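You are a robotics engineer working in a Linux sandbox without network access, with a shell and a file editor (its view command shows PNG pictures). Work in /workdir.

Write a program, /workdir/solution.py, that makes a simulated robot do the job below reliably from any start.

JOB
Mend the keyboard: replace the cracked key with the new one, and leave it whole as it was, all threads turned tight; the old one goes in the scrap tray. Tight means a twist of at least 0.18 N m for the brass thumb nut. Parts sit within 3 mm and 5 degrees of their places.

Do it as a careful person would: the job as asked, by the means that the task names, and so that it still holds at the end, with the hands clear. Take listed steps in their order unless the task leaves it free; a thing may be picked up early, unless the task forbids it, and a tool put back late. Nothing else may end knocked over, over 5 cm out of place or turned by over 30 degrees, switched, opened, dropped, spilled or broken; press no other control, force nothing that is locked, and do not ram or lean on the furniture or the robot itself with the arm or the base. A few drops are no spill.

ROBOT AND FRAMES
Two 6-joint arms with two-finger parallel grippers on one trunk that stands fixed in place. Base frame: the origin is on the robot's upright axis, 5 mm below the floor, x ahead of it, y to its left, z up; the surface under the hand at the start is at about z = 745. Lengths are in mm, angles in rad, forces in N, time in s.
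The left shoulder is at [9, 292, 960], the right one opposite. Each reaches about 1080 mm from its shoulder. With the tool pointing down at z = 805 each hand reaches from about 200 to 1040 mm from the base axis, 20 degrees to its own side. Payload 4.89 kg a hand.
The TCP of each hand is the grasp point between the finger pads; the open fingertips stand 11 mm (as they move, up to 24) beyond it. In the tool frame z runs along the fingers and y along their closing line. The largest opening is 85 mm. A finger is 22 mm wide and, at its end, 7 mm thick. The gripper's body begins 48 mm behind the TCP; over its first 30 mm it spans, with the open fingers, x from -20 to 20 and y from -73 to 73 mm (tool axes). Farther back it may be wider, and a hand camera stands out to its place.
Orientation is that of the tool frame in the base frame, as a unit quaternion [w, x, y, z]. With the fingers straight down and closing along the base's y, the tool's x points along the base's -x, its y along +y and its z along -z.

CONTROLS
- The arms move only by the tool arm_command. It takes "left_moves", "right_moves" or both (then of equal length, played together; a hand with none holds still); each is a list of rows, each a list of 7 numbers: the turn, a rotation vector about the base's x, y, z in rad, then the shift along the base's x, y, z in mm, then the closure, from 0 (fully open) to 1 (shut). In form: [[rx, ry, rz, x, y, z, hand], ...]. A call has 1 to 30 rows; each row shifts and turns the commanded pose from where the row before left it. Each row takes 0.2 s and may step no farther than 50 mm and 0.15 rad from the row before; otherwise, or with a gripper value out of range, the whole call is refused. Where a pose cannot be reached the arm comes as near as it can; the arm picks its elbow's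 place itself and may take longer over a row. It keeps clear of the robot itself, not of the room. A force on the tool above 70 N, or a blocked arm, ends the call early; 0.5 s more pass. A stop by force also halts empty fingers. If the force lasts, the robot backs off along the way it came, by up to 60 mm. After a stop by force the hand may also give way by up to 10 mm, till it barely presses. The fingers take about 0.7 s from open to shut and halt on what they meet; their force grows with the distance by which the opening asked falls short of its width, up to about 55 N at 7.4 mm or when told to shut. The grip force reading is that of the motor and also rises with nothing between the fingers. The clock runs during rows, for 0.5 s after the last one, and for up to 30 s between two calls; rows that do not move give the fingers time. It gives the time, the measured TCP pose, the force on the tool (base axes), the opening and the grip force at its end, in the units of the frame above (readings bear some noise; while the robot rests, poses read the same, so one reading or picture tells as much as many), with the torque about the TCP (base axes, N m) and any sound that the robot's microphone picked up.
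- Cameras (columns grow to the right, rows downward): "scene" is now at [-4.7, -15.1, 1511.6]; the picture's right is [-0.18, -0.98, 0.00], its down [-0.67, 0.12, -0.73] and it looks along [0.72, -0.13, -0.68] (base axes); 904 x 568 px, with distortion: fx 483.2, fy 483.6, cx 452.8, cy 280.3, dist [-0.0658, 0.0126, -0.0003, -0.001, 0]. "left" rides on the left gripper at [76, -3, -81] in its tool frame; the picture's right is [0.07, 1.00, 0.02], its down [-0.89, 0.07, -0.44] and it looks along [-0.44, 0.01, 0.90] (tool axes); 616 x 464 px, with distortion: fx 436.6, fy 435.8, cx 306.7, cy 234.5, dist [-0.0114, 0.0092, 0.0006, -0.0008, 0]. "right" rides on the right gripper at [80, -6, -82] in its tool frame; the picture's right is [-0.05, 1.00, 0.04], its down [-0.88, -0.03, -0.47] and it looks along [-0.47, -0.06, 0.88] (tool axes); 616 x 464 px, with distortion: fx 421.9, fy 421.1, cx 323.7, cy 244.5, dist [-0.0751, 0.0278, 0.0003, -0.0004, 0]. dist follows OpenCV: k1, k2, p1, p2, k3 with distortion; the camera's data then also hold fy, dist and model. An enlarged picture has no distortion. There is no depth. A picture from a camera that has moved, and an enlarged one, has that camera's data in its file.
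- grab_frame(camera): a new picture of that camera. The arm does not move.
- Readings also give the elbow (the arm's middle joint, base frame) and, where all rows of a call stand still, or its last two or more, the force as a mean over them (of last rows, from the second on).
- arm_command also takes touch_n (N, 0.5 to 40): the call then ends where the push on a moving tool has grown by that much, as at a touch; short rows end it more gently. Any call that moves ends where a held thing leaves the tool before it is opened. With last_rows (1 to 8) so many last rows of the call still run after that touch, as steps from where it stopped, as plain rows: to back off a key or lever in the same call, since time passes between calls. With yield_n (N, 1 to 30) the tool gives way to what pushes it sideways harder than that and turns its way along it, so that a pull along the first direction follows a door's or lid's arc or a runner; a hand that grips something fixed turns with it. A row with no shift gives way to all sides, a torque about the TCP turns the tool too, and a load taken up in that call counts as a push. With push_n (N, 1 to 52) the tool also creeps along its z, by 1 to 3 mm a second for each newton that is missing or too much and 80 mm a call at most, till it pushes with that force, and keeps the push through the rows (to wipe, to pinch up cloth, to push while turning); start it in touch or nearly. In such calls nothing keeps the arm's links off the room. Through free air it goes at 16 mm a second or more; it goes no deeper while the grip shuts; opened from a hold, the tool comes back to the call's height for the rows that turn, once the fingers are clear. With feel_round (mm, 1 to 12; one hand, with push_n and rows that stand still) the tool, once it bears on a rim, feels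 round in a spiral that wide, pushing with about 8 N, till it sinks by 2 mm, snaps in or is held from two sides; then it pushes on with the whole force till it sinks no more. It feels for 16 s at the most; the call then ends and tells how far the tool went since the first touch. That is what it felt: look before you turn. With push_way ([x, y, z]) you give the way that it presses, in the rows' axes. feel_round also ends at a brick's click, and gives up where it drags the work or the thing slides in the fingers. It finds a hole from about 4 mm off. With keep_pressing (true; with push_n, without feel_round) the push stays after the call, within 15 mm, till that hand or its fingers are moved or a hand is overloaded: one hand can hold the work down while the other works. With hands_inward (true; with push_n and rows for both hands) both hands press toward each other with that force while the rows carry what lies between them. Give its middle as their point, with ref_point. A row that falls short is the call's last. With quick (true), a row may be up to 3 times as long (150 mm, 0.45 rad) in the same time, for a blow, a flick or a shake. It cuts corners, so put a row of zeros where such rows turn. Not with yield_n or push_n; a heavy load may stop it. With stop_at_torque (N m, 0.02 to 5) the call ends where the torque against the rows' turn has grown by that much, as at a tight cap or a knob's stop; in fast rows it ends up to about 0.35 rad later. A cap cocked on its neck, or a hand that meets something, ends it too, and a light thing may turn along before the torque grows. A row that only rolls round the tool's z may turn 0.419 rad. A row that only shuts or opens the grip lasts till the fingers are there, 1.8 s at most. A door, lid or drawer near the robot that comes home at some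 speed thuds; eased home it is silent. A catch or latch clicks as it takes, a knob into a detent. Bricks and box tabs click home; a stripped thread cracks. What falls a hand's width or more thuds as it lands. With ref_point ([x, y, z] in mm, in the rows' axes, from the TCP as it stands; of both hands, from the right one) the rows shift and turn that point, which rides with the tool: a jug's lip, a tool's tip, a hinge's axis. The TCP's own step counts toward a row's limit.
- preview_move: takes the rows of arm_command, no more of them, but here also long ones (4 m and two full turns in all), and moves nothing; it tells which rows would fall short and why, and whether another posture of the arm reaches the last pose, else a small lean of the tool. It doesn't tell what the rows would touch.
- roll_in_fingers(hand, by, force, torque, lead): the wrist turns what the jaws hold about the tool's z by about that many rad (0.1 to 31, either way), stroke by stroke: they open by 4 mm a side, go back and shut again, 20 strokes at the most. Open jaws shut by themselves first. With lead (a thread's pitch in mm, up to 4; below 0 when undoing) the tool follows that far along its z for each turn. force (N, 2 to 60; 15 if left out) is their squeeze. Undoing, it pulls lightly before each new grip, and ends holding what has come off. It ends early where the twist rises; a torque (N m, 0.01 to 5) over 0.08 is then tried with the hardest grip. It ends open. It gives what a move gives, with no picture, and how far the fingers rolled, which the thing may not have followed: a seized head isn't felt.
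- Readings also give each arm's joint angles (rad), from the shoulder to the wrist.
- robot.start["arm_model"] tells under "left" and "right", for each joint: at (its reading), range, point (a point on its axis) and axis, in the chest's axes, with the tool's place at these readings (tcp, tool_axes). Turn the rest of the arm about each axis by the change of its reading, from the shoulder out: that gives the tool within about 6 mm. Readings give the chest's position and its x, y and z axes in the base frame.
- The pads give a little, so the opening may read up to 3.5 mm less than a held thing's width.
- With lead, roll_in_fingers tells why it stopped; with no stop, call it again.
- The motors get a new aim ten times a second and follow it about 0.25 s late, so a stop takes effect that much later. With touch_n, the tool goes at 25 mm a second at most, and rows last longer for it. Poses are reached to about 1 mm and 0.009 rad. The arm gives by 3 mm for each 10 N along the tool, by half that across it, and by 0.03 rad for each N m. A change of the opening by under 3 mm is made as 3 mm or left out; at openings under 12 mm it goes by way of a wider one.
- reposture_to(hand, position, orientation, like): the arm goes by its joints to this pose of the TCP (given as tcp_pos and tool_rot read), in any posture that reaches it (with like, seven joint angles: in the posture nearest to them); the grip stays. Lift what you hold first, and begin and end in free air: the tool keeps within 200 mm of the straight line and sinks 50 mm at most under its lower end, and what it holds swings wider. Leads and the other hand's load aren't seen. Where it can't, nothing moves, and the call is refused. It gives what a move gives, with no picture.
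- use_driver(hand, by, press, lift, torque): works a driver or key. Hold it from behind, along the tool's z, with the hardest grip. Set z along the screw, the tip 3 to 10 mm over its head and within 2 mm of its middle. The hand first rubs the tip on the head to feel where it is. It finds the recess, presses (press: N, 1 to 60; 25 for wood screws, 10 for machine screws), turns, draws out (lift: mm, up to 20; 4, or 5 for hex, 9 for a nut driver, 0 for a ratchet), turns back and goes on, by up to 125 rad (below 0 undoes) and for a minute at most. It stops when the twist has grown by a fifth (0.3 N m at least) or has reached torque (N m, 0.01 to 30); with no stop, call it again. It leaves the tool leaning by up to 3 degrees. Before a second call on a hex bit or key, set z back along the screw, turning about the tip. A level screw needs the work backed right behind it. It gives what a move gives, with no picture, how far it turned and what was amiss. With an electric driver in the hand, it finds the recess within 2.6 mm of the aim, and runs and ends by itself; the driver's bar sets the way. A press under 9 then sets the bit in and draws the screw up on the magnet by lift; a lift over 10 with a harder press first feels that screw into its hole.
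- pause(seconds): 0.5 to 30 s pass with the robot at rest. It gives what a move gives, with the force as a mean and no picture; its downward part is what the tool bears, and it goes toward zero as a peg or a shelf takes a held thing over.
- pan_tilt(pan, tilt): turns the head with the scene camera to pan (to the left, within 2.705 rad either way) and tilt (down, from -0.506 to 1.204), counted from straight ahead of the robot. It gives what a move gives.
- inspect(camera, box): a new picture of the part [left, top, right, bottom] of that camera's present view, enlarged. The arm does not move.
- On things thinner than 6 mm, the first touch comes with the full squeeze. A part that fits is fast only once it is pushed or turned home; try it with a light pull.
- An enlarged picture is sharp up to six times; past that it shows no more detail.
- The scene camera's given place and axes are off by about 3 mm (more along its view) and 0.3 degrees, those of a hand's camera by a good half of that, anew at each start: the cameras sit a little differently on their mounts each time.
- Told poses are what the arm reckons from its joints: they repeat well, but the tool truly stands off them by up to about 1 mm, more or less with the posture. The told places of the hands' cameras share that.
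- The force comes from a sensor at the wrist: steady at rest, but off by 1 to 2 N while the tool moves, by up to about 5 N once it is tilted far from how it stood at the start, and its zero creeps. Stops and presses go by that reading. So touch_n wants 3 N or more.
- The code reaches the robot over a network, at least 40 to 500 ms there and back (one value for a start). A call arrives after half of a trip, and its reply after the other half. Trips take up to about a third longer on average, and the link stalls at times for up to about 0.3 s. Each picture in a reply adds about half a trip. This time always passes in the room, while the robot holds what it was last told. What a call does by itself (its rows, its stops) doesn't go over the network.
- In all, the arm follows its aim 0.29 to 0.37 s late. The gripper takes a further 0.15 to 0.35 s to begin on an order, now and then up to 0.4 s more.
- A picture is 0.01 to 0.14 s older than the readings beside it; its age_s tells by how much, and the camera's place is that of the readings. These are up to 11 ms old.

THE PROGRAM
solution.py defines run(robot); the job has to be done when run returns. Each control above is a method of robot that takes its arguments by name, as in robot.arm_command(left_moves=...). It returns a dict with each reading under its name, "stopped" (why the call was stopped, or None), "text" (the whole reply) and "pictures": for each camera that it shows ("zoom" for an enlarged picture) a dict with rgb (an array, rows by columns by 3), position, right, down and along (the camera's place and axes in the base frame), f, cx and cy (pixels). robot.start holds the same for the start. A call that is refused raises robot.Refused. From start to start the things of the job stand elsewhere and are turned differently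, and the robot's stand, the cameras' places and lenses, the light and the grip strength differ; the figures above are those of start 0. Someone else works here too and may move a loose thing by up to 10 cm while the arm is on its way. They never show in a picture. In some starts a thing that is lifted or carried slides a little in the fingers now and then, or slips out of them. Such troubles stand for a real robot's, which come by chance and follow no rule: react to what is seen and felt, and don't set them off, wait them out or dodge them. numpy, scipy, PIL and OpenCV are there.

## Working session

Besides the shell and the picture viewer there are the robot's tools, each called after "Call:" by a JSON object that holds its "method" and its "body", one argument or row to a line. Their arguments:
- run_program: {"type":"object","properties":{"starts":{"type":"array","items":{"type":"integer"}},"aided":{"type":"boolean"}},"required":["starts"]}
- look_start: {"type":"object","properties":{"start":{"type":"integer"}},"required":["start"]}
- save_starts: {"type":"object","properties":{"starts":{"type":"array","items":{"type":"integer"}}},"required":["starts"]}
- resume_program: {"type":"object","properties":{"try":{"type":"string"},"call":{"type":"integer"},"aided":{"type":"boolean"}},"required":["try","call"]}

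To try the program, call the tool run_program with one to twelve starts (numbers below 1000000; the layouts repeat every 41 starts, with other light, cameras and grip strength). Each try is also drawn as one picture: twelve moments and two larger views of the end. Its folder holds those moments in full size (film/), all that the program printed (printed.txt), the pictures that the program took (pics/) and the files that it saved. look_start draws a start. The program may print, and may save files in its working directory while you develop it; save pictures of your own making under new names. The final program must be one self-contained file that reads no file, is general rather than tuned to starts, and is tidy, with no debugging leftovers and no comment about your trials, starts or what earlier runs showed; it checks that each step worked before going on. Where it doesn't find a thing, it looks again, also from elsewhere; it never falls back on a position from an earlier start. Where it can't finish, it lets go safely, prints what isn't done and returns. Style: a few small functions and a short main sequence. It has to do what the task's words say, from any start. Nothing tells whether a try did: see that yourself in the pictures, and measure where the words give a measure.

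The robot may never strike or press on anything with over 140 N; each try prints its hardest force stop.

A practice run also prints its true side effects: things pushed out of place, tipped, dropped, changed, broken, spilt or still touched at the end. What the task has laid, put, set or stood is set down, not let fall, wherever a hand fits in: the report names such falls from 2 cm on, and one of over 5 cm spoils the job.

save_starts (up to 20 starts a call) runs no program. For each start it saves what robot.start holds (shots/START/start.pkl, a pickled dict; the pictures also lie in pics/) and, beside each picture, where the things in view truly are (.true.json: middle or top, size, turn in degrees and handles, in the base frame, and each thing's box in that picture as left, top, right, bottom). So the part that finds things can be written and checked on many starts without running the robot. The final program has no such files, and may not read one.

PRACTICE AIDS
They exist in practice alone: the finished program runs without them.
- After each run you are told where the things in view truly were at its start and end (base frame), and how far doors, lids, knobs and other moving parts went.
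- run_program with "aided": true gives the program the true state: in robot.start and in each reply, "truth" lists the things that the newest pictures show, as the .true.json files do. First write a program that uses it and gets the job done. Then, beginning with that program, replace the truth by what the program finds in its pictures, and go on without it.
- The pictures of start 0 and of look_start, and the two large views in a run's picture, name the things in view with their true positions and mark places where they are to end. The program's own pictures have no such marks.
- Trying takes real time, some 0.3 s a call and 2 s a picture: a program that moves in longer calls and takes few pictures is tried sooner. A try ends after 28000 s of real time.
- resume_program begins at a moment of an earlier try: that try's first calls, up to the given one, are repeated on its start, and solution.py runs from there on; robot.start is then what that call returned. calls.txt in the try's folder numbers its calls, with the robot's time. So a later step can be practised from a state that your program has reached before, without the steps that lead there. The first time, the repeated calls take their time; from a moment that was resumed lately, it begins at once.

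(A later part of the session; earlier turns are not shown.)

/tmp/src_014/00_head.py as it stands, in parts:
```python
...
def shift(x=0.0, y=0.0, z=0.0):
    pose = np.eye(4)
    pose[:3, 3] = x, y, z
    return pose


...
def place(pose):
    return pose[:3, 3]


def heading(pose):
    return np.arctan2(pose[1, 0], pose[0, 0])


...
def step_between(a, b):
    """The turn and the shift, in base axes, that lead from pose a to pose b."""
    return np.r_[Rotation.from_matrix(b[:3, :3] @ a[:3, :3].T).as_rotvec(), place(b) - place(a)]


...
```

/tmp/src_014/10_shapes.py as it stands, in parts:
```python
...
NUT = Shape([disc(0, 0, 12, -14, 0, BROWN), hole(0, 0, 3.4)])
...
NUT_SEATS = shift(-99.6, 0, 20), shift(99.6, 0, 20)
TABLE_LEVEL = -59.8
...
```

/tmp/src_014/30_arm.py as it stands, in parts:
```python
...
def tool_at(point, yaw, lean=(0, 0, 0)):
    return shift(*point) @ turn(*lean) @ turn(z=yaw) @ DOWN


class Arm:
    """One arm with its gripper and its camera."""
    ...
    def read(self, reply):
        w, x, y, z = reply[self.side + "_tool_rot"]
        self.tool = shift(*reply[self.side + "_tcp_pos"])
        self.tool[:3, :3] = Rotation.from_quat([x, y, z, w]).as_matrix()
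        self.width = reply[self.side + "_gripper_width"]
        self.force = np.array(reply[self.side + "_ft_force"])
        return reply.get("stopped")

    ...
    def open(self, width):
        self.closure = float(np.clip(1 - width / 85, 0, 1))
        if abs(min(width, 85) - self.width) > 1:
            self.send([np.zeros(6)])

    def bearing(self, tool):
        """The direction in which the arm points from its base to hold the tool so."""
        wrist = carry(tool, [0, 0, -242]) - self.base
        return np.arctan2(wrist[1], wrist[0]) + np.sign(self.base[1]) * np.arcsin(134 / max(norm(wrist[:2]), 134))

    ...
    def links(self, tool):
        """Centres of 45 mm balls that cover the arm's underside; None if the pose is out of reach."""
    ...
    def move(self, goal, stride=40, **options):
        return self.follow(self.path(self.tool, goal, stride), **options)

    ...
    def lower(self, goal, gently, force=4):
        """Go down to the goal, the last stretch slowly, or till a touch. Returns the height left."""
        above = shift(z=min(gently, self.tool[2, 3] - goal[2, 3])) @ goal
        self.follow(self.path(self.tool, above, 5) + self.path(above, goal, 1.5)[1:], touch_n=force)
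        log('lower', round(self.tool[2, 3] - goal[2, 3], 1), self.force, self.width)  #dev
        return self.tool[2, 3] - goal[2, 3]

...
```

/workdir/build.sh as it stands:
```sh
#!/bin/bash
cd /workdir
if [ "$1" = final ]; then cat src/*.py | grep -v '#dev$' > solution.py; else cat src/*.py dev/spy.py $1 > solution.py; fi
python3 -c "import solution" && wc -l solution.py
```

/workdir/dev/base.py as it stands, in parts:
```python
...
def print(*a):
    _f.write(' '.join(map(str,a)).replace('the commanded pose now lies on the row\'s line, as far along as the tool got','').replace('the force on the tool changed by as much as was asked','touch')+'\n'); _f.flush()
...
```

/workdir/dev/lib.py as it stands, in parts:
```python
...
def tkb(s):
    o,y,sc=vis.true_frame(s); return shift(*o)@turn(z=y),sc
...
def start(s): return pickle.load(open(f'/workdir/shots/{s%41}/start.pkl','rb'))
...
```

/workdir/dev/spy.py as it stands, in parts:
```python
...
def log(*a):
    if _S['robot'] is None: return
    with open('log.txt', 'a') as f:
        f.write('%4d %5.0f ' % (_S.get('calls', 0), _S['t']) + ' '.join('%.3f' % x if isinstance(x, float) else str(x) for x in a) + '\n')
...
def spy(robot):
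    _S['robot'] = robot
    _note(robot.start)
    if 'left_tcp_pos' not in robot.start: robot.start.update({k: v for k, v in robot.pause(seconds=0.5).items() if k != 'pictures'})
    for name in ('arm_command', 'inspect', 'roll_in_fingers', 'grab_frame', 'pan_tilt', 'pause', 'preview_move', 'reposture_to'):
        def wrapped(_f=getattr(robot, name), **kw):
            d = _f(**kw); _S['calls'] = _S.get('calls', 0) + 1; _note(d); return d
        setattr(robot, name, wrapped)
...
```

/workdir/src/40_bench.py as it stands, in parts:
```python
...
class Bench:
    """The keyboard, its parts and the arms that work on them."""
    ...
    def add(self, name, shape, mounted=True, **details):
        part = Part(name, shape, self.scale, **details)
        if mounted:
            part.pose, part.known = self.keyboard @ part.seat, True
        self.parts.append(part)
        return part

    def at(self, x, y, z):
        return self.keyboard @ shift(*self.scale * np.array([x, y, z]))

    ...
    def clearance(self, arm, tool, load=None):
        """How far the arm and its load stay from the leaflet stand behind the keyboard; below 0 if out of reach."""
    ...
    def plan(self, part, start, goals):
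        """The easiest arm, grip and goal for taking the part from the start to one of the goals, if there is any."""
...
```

View /tmp/a.png

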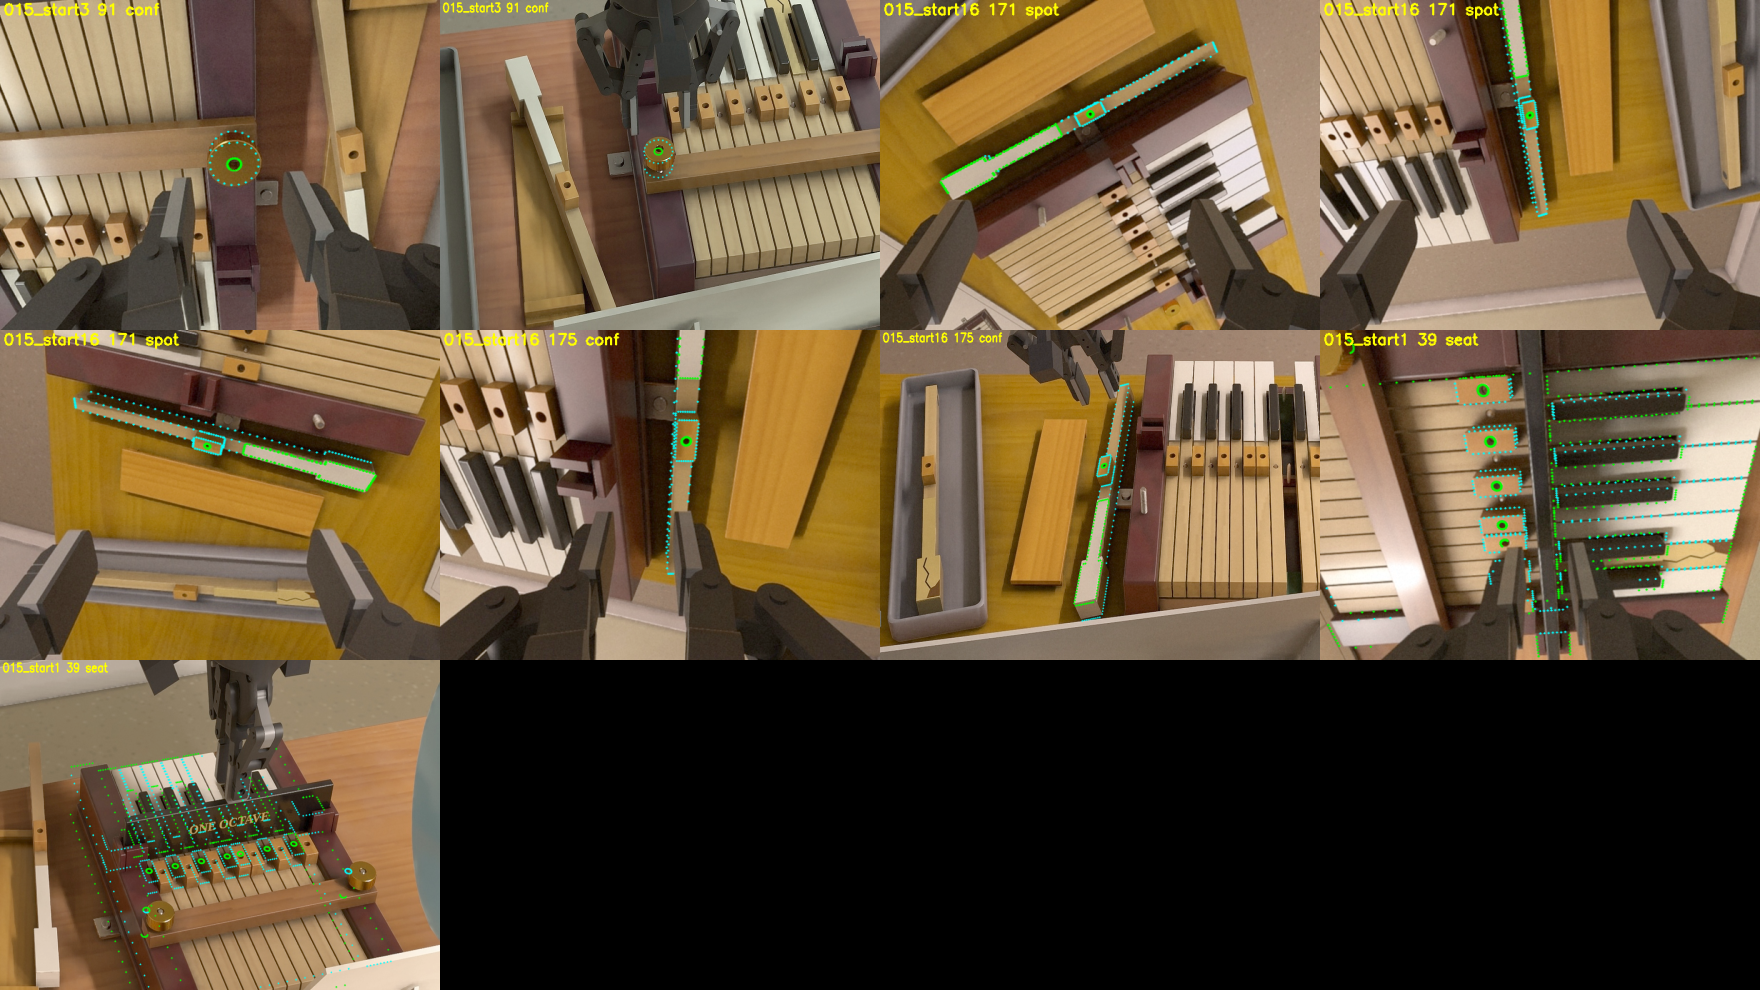

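Call:
{"method": "resume_program", "body": {
  "try": "015_start3",
  "call": 84
}}

```text
start 3: the program ran to its end; ended at 672 s after 3 calls; force stops 0; side effects: the hand isn't clear of wk nut1; picture: runs/016_start3/film.png
truly, at the start (base frame, mm): c piano key middle [795.0, -196.0, 790.0], turned 97.0 degrees; c sharp piano key middle [767.0, -189.0, 790.0], turned 97.0 degrees; new key middle [720.0, 69.0, 766.0], turned 109.0 degrees; d sharp piano key middle [763.0, -159.0, 790.0], turned 97.0 degrees; e piano key middle [790.0, -145.0, 790.0], turned 97.0 degrees; f piano key middle [787.0, -120.0, 790.0], turned 97.0 degrees; f sharp piano key middle [758.0, -114.0, 790.0], turned 97.0 degrees; g piano key middle [784.0, -95.0, 790.0], turned 97.0 degrees; g sharp piano key middle [755.0, -86.0, 790.0], turned 97.0 degrees; a piano key middle [781.0, -70.0, 790.0], turned 97.0 degrees; a sharp piano key middle [751.0, -57.0, 790.0], turned 97.0 degrees; b piano key middle [778.0, -45.0, 790.0], turned 97.0 degrees; key stop rail middle [705.0, -129.0, 806.0], turned 97.0 degrees; name board middle [806.0, -118.0, 824.0], turned 97.0 degrees; brass thumb nut middle [718.0, -237.0, 820.0], turned 97.0 degrees; brass thumb nut middle [693.0, -22.0, 820.0], turned 97.0 degrees
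truly, at the end (base frame, mm): c piano key middle [795.0, -196.0, 790.0], turned 97.0 degrees; c sharp piano key middle [767.0, -189.0, 790.0], turned 97.0 degrees; new key middle [720.0, 69.0, 766.0], turned 109.0 degrees; d sharp piano key middle [763.0, -159.0, 790.0], turned 97.0 degrees; e piano key middle [790.0, -145.0, 790.0], turned 97.0 degrees; f piano key middle [787.0, -120.0, 790.0], turned 97.0 degrees; f sharp piano key middle [758.0, -114.0, 790.0], turned 97.0 degrees; g piano key middle [784.0, -95.0, 790.0], turned 97.0 degrees; g sharp piano key middle [755.0, -86.0, 790.0], turned 97.0 degrees; a piano key middle [781.0, -70.0, 790.0], turned 97.0 degrees; a sharp piano key middle [751.0, -57.0, 790.0], turned 97.0 degrees; b piano key middle [778.0, -45.0, 790.0], turned 97.0 degrees; key stop rail middle [705.0, -129.0, 806.0], turned 97.0 degrees; name board middle [796.0, -434.0, 765.0], turned 96.0 degrees; brass thumb nut middle [855.0, -321.0, 749.0], turned -83.0 degrees; brass thumb nut middle [693.0, -22.0, 826.0], turned -97.0 degrees
{'stopped': None, 'time': 620.5, 'right_tcp_pos': [693.9, -21.9, 847.7], 'right_tool_rot': [0.005, 0.999, -0.031, -0.002], 'right_ft_force': [0.4, -0.5, 0.6], 'right_mean force': [0.57, -0.13, 0.44], 'right_moment': [0.07, 0.07, 0.01], 'right_gripper_width': 38.9, 'right_gripper_force': 0.4, 'right_joint angles': [0.384, 0.752, 0.0, 1.297, 2.042, 1.58, -2.697], 'fingers rolled': -12.566}
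{'stopped': 'the twist at the wrist rose to the torque asked for', 'time': 643.3, 'right_tcp_pos': [694.1, -22.0, 847.6], 'right_tool_rot': [-0.001, -0.011, 1.0, -0.002], 'right_ft_force': [0.7, -0.5, 0.0], 'right_mean force': [0.76, -0.32, 0.19], 'right_moment': [0.09, 0.1, 0.01], 'right_gripper_width': 38.9, 'right_gripper_force': 0.0, 'right_joint angles': [0.38, 0.75, 0.0, 1.3, 2.047, 1.573, 0.361], 'fingers rolled': -0.017}
time: 643.3
left_tcp_pos: [430.3, 469.2, 1199.8]
left_tool_rot: [0.001, 0.0, 1.0, -0.003]
left_ft_force: [0.0, 0.1, -0.2]
left_mean force: [0.01, -0.22, -0.07]
left_moment: [0.01, -0.03, 0.0]
left_gripper_width: 85.3
left_gripper_force: 0.0
left_joint angles: [-0.503, -0.325, 0.0, 1.691, 1.367, 1.56
{'stopped': 'the twist at the wrist rose to the torque asked for', 'time': 657.2, 'right_tcp_pos': [694.5, -21.9, 847.6], 'right_tool_rot': [0.0, -0.072, 0.997, -0.001], 'right_ft_force': [0.4, -0.2, 0.2], 'right_mean force': [0.47, -0.42, 0.27], 'right_moment': [0.04, 0.08, 0.0], 'right_gripper_width': 39.3, 'right_gripper_force': 0.0, 'right_joint angles': [0.38, 0.75, 0.0, 1.302, 2.051, 1.573, 0.236], 'fingers rolled': -0.087}
{'stopped': 'the twist at the wrist rose to the torque asked for', 'time': 671.6, 'right_tcp_pos': [694.6, -21.6, 847.7], 'right_tool_rot': [0.0, -0.175, 0.985, 0.0], 'right_ft_force': [0.7, -0.7, 0.4], 'right_mean force': [0.62, -0.69, 0.31], 'right_moment': [0.1, 0.09, 0.01], 'right_gripper_width': 39.9, 'right_gripper_force': 0.1, 'right_joint angles': [0.38, 0.75, 0.0, 1.302, 2.053, 1.571, 0.03], 'fingers rolled': -0.105}
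```

```bash
cd /workdir && cat > /tmp/e.py <<'E'

def run(robot):
    spy(robot)
    side='right'
    def show(r): print({k[6:]:v for k,v in r.items() if k in('stopped','right_tcp_pos','right_ft_force','right_moment','right_gripper_width')})
    def go(rows,**k):
        r=robot.arm_command(right_moves=[list(x)+[1] for x in rows]+[[0]*6+[1]]*2,**k); show(r); return r
    go([[0]*6])
    for i in range(3):
        r=go([[0,0,0,0,0,1.2]])
    if abs(r['right_ft_force'][2])>4:
        r=go([[0,0,0.02,0,0,0]]*5,stop_at_torque=0.3)
    if abs(r['right_ft_force'][2])>4:
        r=go([[0,0,-0.1,0,0,0]]*5,stop_at_torque=0.3)
        r=go([[0,0,0.05,0,0,0]]*15,stop_at_torque=0.3)
    go([[0,0,0,0,0,2]]*10,touch_n=10)
E
./build.sh /tmp/e.py
```

```text
980 solution.py
```

Call:
{"method": "resume_program", "body": {
  "try": "015_start3",
  "call": 85
}}

```text
start 3: the program ran to its end; ended at 654 s after 5 calls; force stops 0; side effects: wk nut1 is still touched; picture: runs/017_start3/film.png
truly, at the start (base frame, mm): c piano key middle [795.0, -196.0, 790.0], turned 97.0 degrees; c sharp piano key middle [767.0, -189.0, 790.0], turned 97.0 degrees; new key middle [720.0, 69.0, 766.0], turned 109.0 degrees; d sharp piano key middle [763.0, -159.0, 790.0], turned 97.0 degrees; e piano key middle [790.0, -145.0, 790.0], turned 97.0 degrees; f piano key middle [787.0, -120.0, 790.0], turned 97.0 degrees; f sharp piano key middle [758.0, -114.0, 790.0], turned 97.0 degrees; g piano key middle [784.0, -95.0, 790.0], turned 97.0 degrees; g sharp piano key middle [755.0, -86.0, 790.0], turned 97.0 degrees; a piano key middle [781.0, -70.0, 790.0], turned 97.0 degrees; a sharp piano key middle [751.0, -57.0, 790.0], turned 97.0 degrees; b piano key middle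 [778.0, -45.0, 790.0], turned 97.0 degrees; key stop rail middle [705.0, -129.0, 806.0], turned 97.0 degrees; name board middle [806.0, -118.0, 824.0], turned 97.0 degrees; brass thumb nut middle [718.0, -237.0, 820.0], turned 97.0 degrees; brass thumb nut middle [693.0, -22.0, 820.0], turned 97.0 degrees
truly, at the end (base frame, mm): c piano key middle [795.0, -196.0, 790.0], turned 97.0 degrees; c sharp piano key middle [767.0, -189.0, 790.0], turned 97.0 degrees; new key middle [720.0, 69.0, 766.0], turned 109.0 degrees; d sharp piano key middle [763.0, -159.0, 790.0], turned 97.0 degrees; e piano key middle [790.0, -145.0, 790.0], turned 97.0 degrees; f piano key middle [787.0, -120.0, 790.0], turned 97.0 degrees; f sharp piano key middle [758.0, -114.0, 790.0], turned 97.0 degrees; g piano key middle [784.0, -95.0, 790.0], turned 97.0 degrees; g sharp piano key middle [755.0, -86.0, 790.0], turned 97.0 degrees; a piano key middle [781.0, -70.0, 790.0], turned 97.0 degrees; a sharp piano key middle [751.0, -57.0, 790.0], turned 97.0 degrees; b piano key middle [778.0, -45.0, 790.0], turned 97.0 degrees; key stop rail middle [705.0, -129.0, 806.0], turned 97.0 degrees; brass thumb nut middle [855.0, -321.0, 749.0], turned -83.0 degrees; brass thumb nut middle [693.0, -22.0, 850.0], turned -94.0 degrees; cracked key middle [792.0, -171.0, 790.0], turned 97.0 degrees
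{'d': None, 'tcp_pos': [694.1, -22.0, 847.7], 'ft_force': [0.4, -0.5, 0.3], 'moment': [0.07, 0.08, 0.0], 'gripper_width': 26.5}
{'d': None, 'tcp_pos': [694.1, -22.0, 847.8], 'ft_force': [0.9, -0.1, -2.4], 'moment': [0.04, 0.09, -0.01], 'gripper_width': 26.5}
{'d': None, 'tcp_pos': [694.3, -22.1, 849.4], 'ft_force': [0.6, 0.1, -0.1], 'moment': [-0.01, 0.1, 0.01], 'gripper_width': 26.5}
{'d': None, 'tcp_pos': [694.2, -21.9, 851.2], 'ft_force': [0.7, -0.4, -0.2], 'moment': [0.07, 0.1, 0.01], 'gripper_width': 26.5}
{'d': None, 'tcp_pos': [694.0, -22.2, 870.7], 'ft_force': [0.5, -0.7, -0.4], 'moment': [0.09, 0.08, -0.01], 'gripper_width': 26.5}
```

```bash
cd /workdir && cat > /tmp/e.py <<'E'

def run(robot):
    spy(robot)
    arms=[Arm(robot,s) for s in('left','right')]
    for arm in arms:
        arm.move(shift(z=arm.rest[2, 3] - arm.tool[2, 3]) @ arm.tool); arm.move(arm.rest)
    arm=arms[0]; seen=set()
    for z in 790,900:
      for x in 450,600,750,900:
        out=[]
        for y in range(-200,-600,-60):
            g=tool_at([x,y,z],0); m=tool_at([x,0,1000],0)
            r=robot.preview_move(left_moves=[[*map(float,step_between(a,b)),0] for a,b in ((arm.tool,m),(m,g))])
            t=r['text']; ok='short' not in t or 'no row' in t.lower()
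            if t[:25] not in seen and len(seen)<4: seen.add(t[:25]); log(x,y,t[:400])
            out.append('%s%s%.2f'%('+' if ok else '-','m' if arm.links(g) is not None else ' ',arm.bearing(g)))
        log(z,x,*out)
E
./build.sh /tmp/e.py; cat > dev/plan.py <<'E'
exec(open('/workdir/dev/lib.py').read())
class R:
    def __init__(s,n): s.start=start(n)
    def grab_frame(s,camera): return s.start
def bench(s,T=None,S=None):
    b=Bench(R(s)); b.keyboard,b.scale=tkb(s)
    if T is not None: b.keyboard,b.scale=T,S
    b.is_bare=lambda *a:True
    return b
E
cat > /tmp/t.py <<'E'
exec(open('/workdir/dev/plan.py').read())
for s in range(20):
    b=bench(s); out=[]
    for seat in NUT_SEATS:
        n=b.add('n',NUT,seat=seat,width=24,depth=12)
        out.append([round(max(b.clearance(a,n.pose@g) for g in n.grips),0) for a in b.arms])
    print(s,place(b.keyboard),'%.2f'%heading(b.keyboard),np.array(out).ravel())
E
python3 /tmp/t.py
```

```text
981 solution.py
0 [ 754.42 -270.68  807.18] 1.42 [-inf  63. -inf  68.]
1 [ 771.03 -222.04  804.12] 1.78 [-inf  42.  45.  51.]
2 [581.45  99.3  807.92] -1.39 [105. 105. 105. 105.]
3 [ 705.43 -129.57  805.93] 1.69 [-inf  57.  52.  69.]
4 [ 771.26 -155.25  798.72] 1.78 [-inf  44.  52.  58.]
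5 [653.21  97.98 799.17] -1.35 [104. 104. 104. 104.]
6 [724.9   31.15 794.95] -1.60 [101. 101. 101. 101.]
7 [ 760.16 -223.02  793.68] -2.17 [-inf 102. -inf 102.]
8 [691.62 134.31 805.68] -1.78 [102. -inf 102. 102.]
9 [ 719.68 -153.97  804.65] 1.40 [-inf  84.  48.  66.]
10 [591.67 174.31 798.26] -1.61 [102. 102. 102. 102.]
11 [612.34 152.61 794.  ] -1.67 [103. 103. 103. 103.]
12 [573.74 152.01 789.67] -1.32 [101. 101. 101. 101.]
13 [697.05 192.19 794.42] -1.38 [103. -inf 103. 103.]
14 [647.11 165.17 791.14] -1.78 [103. -inf 103. 103.]
15 [717.64   5.25 797.91] 1.72 [41. 68. 80. 59.]
16 [ 789.39 -140.08  800.77] 1.42 [-inf  72.  27.  55.]
17 [ 772.23 -294.22  795.53] 1.70 [-inf  44. -inf  51.]
18 [ 782.04 -178.09  797.16] 1.32 [-inf  75.   8.  61.]
19 [ 794.76 -120.05  800.15] 1.61 [-inf  55.  44.  47.]
```

Call:
{"method": "run_program", "body": {
  "starts": [4],
  "aided": true
}}

```text
start 4: the program ran to its end; ended at 22 s after 62 calls; force stops 0; side effects: none; picture: runs/018_start4/film.png
truly, at the start (base frame, mm): c piano key middle [860.0, -209.0, 783.0], turned 102.0 degrees; c sharp piano key middle [833.0, -205.0, 784.0], turned 102.0 degrees; new key middle [850.0, 80.0, 765.0], turned 90.0 degrees; d sharp piano key middle [827.0, -177.0, 784.0], turned 102.0 degrees; e piano key middle [851.0, -163.0, 783.0], turned 102.0 degrees; f piano key middle [846.0, -140.0, 783.0], turned 102.0 degrees; f sharp piano key middle [819.0, -137.0, 784.0], turned 102.0 degrees; g piano key middle [841.0, -117.0, 783.0], turned 102.0 degrees; g sharp piano key middle [813.0, -110.0, 784.0], turned 102.0 degrees; a piano key middle [836.0, -93.0, 783.0], turned 102.0 degrees; a sharp piano key middle [808.0, -84.0, 784.0], turned 102.0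 degrees; b piano key middle [831.0, -70.0, 783.0], turned 102.0 degrees; key stop rail middle [771.0, -155.0, 799.0], turned 102.0 degrees; name board middle [864.0, -136.0, 815.0], turned 102.0 degrees; brass thumb nut middle [792.0, -254.0, 812.0], turned 102.0 degrees; brass thumb nut middle [751.0, -57.0, 812.0], turned 102.0 degrees
truly, at the end (base frame, mm): c piano key middle [860.0, -209.0, 783.0], turned 102.0 degrees; c sharp piano key middle [833.0, -205.0, 784.0], turned 102.0 degrees; new key middle [850.0, 80.0, 765.0], turned 90.0 degrees; d sharp piano key middle [827.0, -177.0, 784.0], turned 102.0 degrees; e piano key middle [851.0, -163.0, 783.0], turned 102.0 degrees; f piano key middle [846.0, -140.0, 783.0], turned 102.0 degrees; f sharp piano key middle [819.0, -137.0, 784.0], turned 102.0 degrees; g piano key middle [841.0, -117.0, 783.0], turned 102.0 degrees; g sharp piano key middle [813.0, -110.0, 784.0], turned 102.0 degrees; a piano key middle [836.0, -93.0, 783.0], turned 102.0 degrees; a sharp piano key middle [808.0, -84.0, 784.0], turned 102.0 degrees; b piano key middle [831.0, -70.0, 783.0], turned 102.0 degrees; key stop rail middle [771.0, -155.0, 799.0], turned 102.0 degrees; name board middle [864.0, -136.0, 815.0], turned 102.0 degrees; brass thumb nut middle [792.0, -254.0, 812.0], turned 102.0 degrees; brass thumb nut middle [751.0, -57.0, 812.0], turned 102.0 degrees
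```

```bash
cd /workdir && cat runs/018*/log.txt
```

```text
   7    10 450 -200 every row is in reach
  11    10 450 -440 left hand would fall short: row 2 (row 2: joint 3 at its end (1 is at the shoulder); short by 25.0 mm and 0.0 rad; no clear posture reaches the last pose from here; it does with the tool turned by [-0.524, 0.0, 0.0] rad about the base axes)
  13    10 790 450 +m-0.83 +m-0.88 +m-0.92 +m-0.97 - -1.00 - -1.04 - -1.06
  20    10 790 600 +m-0.69 +m-0.74 + -0.79 - -0.84 - -0.88 - -0.91 - -0.95
  27    10 790 750 - -0.59 - -0.64 - -0.69 - -0.73 - -0.77 - -0.81 - -0.85
  34    10 790 900 - -0.51 - -0.56 - -0.60 - -0.65 - -0.69 - -0.72 - -0.76
  41    10 900 450 +m-0.83 +m-0.88 +m-0.92 +m-0.97 - -1.00 - -1.04 - -1.06
  48    10 900 600 +m-0.69 +m-0.74 - -0.79 - -0.84 - -0.88 - -0.91 - -0.95
  55    10 900 750 - -0.59 - -0.64 - -0.69 - -0.73 - -0.77 - -0.81 - -0.85
  62    10 900 900 - -0.51 - -0.56 - -0.60 - -0.65 - -0.69 - -0.72 - -0.76
```

```bash
cd /workdir && cat > /tmp/t.py <<'E'
exec(open('/workdir/dev/plan.py').read())
for ss in (1,4,17,19),(0,16,18,3):
  rows={}
  for s in ss:
    b=bench(s); n=b.add('n',NUT,seat=NUT_SEATS[0],width=24,depth=12)
    for y in range(50,-240,-40):
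        r=[max(b.clearance(b.arms[1],b.at(x,y,TABLE_LEVEL+14)@g) for g in n.grips) for x in range(-165,-500,-50)]
        rows.setdefault(y,[]).append(' '.join('%3d'%max(v,-99) for v in r))
  print(ss)
  for y in rows: print('%4d'%y,' | '.join(rows[y]))
E
python3 /tmp/t.py
```

```text
(1, 4, 17, 19)
  50 -18 -23 -27 -31 -14   6  21 | -12 -18 -23  -9   9  23  32 | -17 -21 -25 -29 -12   0   8 |  -6  -5  -5  14  20  30  44
  10  -6 -10 -15 -17 -16  -3   7 |   0  -6 -11 -15   5  23  34 |  -4  -8 -12 -14 -17   0  12 |  15  13   7  17  43  59  66
 -30   6   4   0  -3  -8  -2   0 |   5   4   2  -1  -3   8  11 |  11   8   5   1  -3 -10  -2 |  22  17  11  12  35  52  53
 -70  16  12   7   0  -8 -20 -26 |  13  11   7   2  -5  -5 -13 |  23  20  15   8   0 -10 -19 |  17  15  16  16  34  34  26
-110  12   5  -3 -17 -30 -99 -99 |   7   3  -4 -12 -25 -99 -99 |  20  15  10   1 -14 -38 -99 |   7  11  12  11   8   2  -7
-150 -23 -29 -37 -99 -99 -99 -99 | -24 -33 -99 -99 -99 -99 -99 |  -2 -11 -23 -42 -99 -99 -99 | -23 -16 -13 -14 -21 -33 -99
-190 -99 -99 -99 -99 -99 -99 -99 | -99 -99 -99 -99 -99 -99 -99 | -48 -99 -99 -99 -99 -99 -99 | -99 -99 -99 -99 -99 -99 -99
-230 -99 -99 -99 -99 -99 -99 -99 | -99 -99 -99 -99 -99 -99 -99 | -99 -99 -99 -99 -99 -99 -99 | -99 -99 -99 -99 -99 -99 -99
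(0, 16, 18, 3)
  50   3   0  -7   8  16  29  42 |  14   5  22  23  26  36  71 |  29  20  20  28  28  33  50 |   0  -8 -14   7  20  37  43
  10  27  19  13  17  40  42  34 |  25  27  29  57  60  65  63 |  41  34  35  55  57  48  42 |  19  12   6  15  37  42  35
 -30  38  32  26  23  41  33  26 |  44  46  40  53  60  59  54 |  52  56  54  55  47  39  33 |  32  26  22  20  41  33  27
 -70  43  43  43  39  31  24  17 |  46  40  41  43  44  43  41 |  45  51  52  44  37  29  22 |  40  40  39  36  31  24  18
-110  26  28  28  27  22  15   8 |  32  26  22  24  25  24  21 |  29  35  40  34  27  19  12 |  23  24  22  19  13   6  -4
-150   5   7   7   5   2  -3 -11 |   6  11   5   1   2   0  -2 |   8  16  21  23  16  10   3 |   0   0  -1  -5 -12 -21 -36
-190 -19 -19 -19 -21 -26 -34 -46 | -43 -27 -17 -14 -20 -26 -32 | -17  -8  -1   3   5   0  -6 | -20 -26 -33 -39 -45 -54 -99
-230 -50 -44 -46 -52 -99 -99 -99 | -99 -99 -99 -99 -99 -99 -99 | -44 -37 -32 -26 -23 -22 -23 | -99 -99 -99 -99 -99 -99 -99
```

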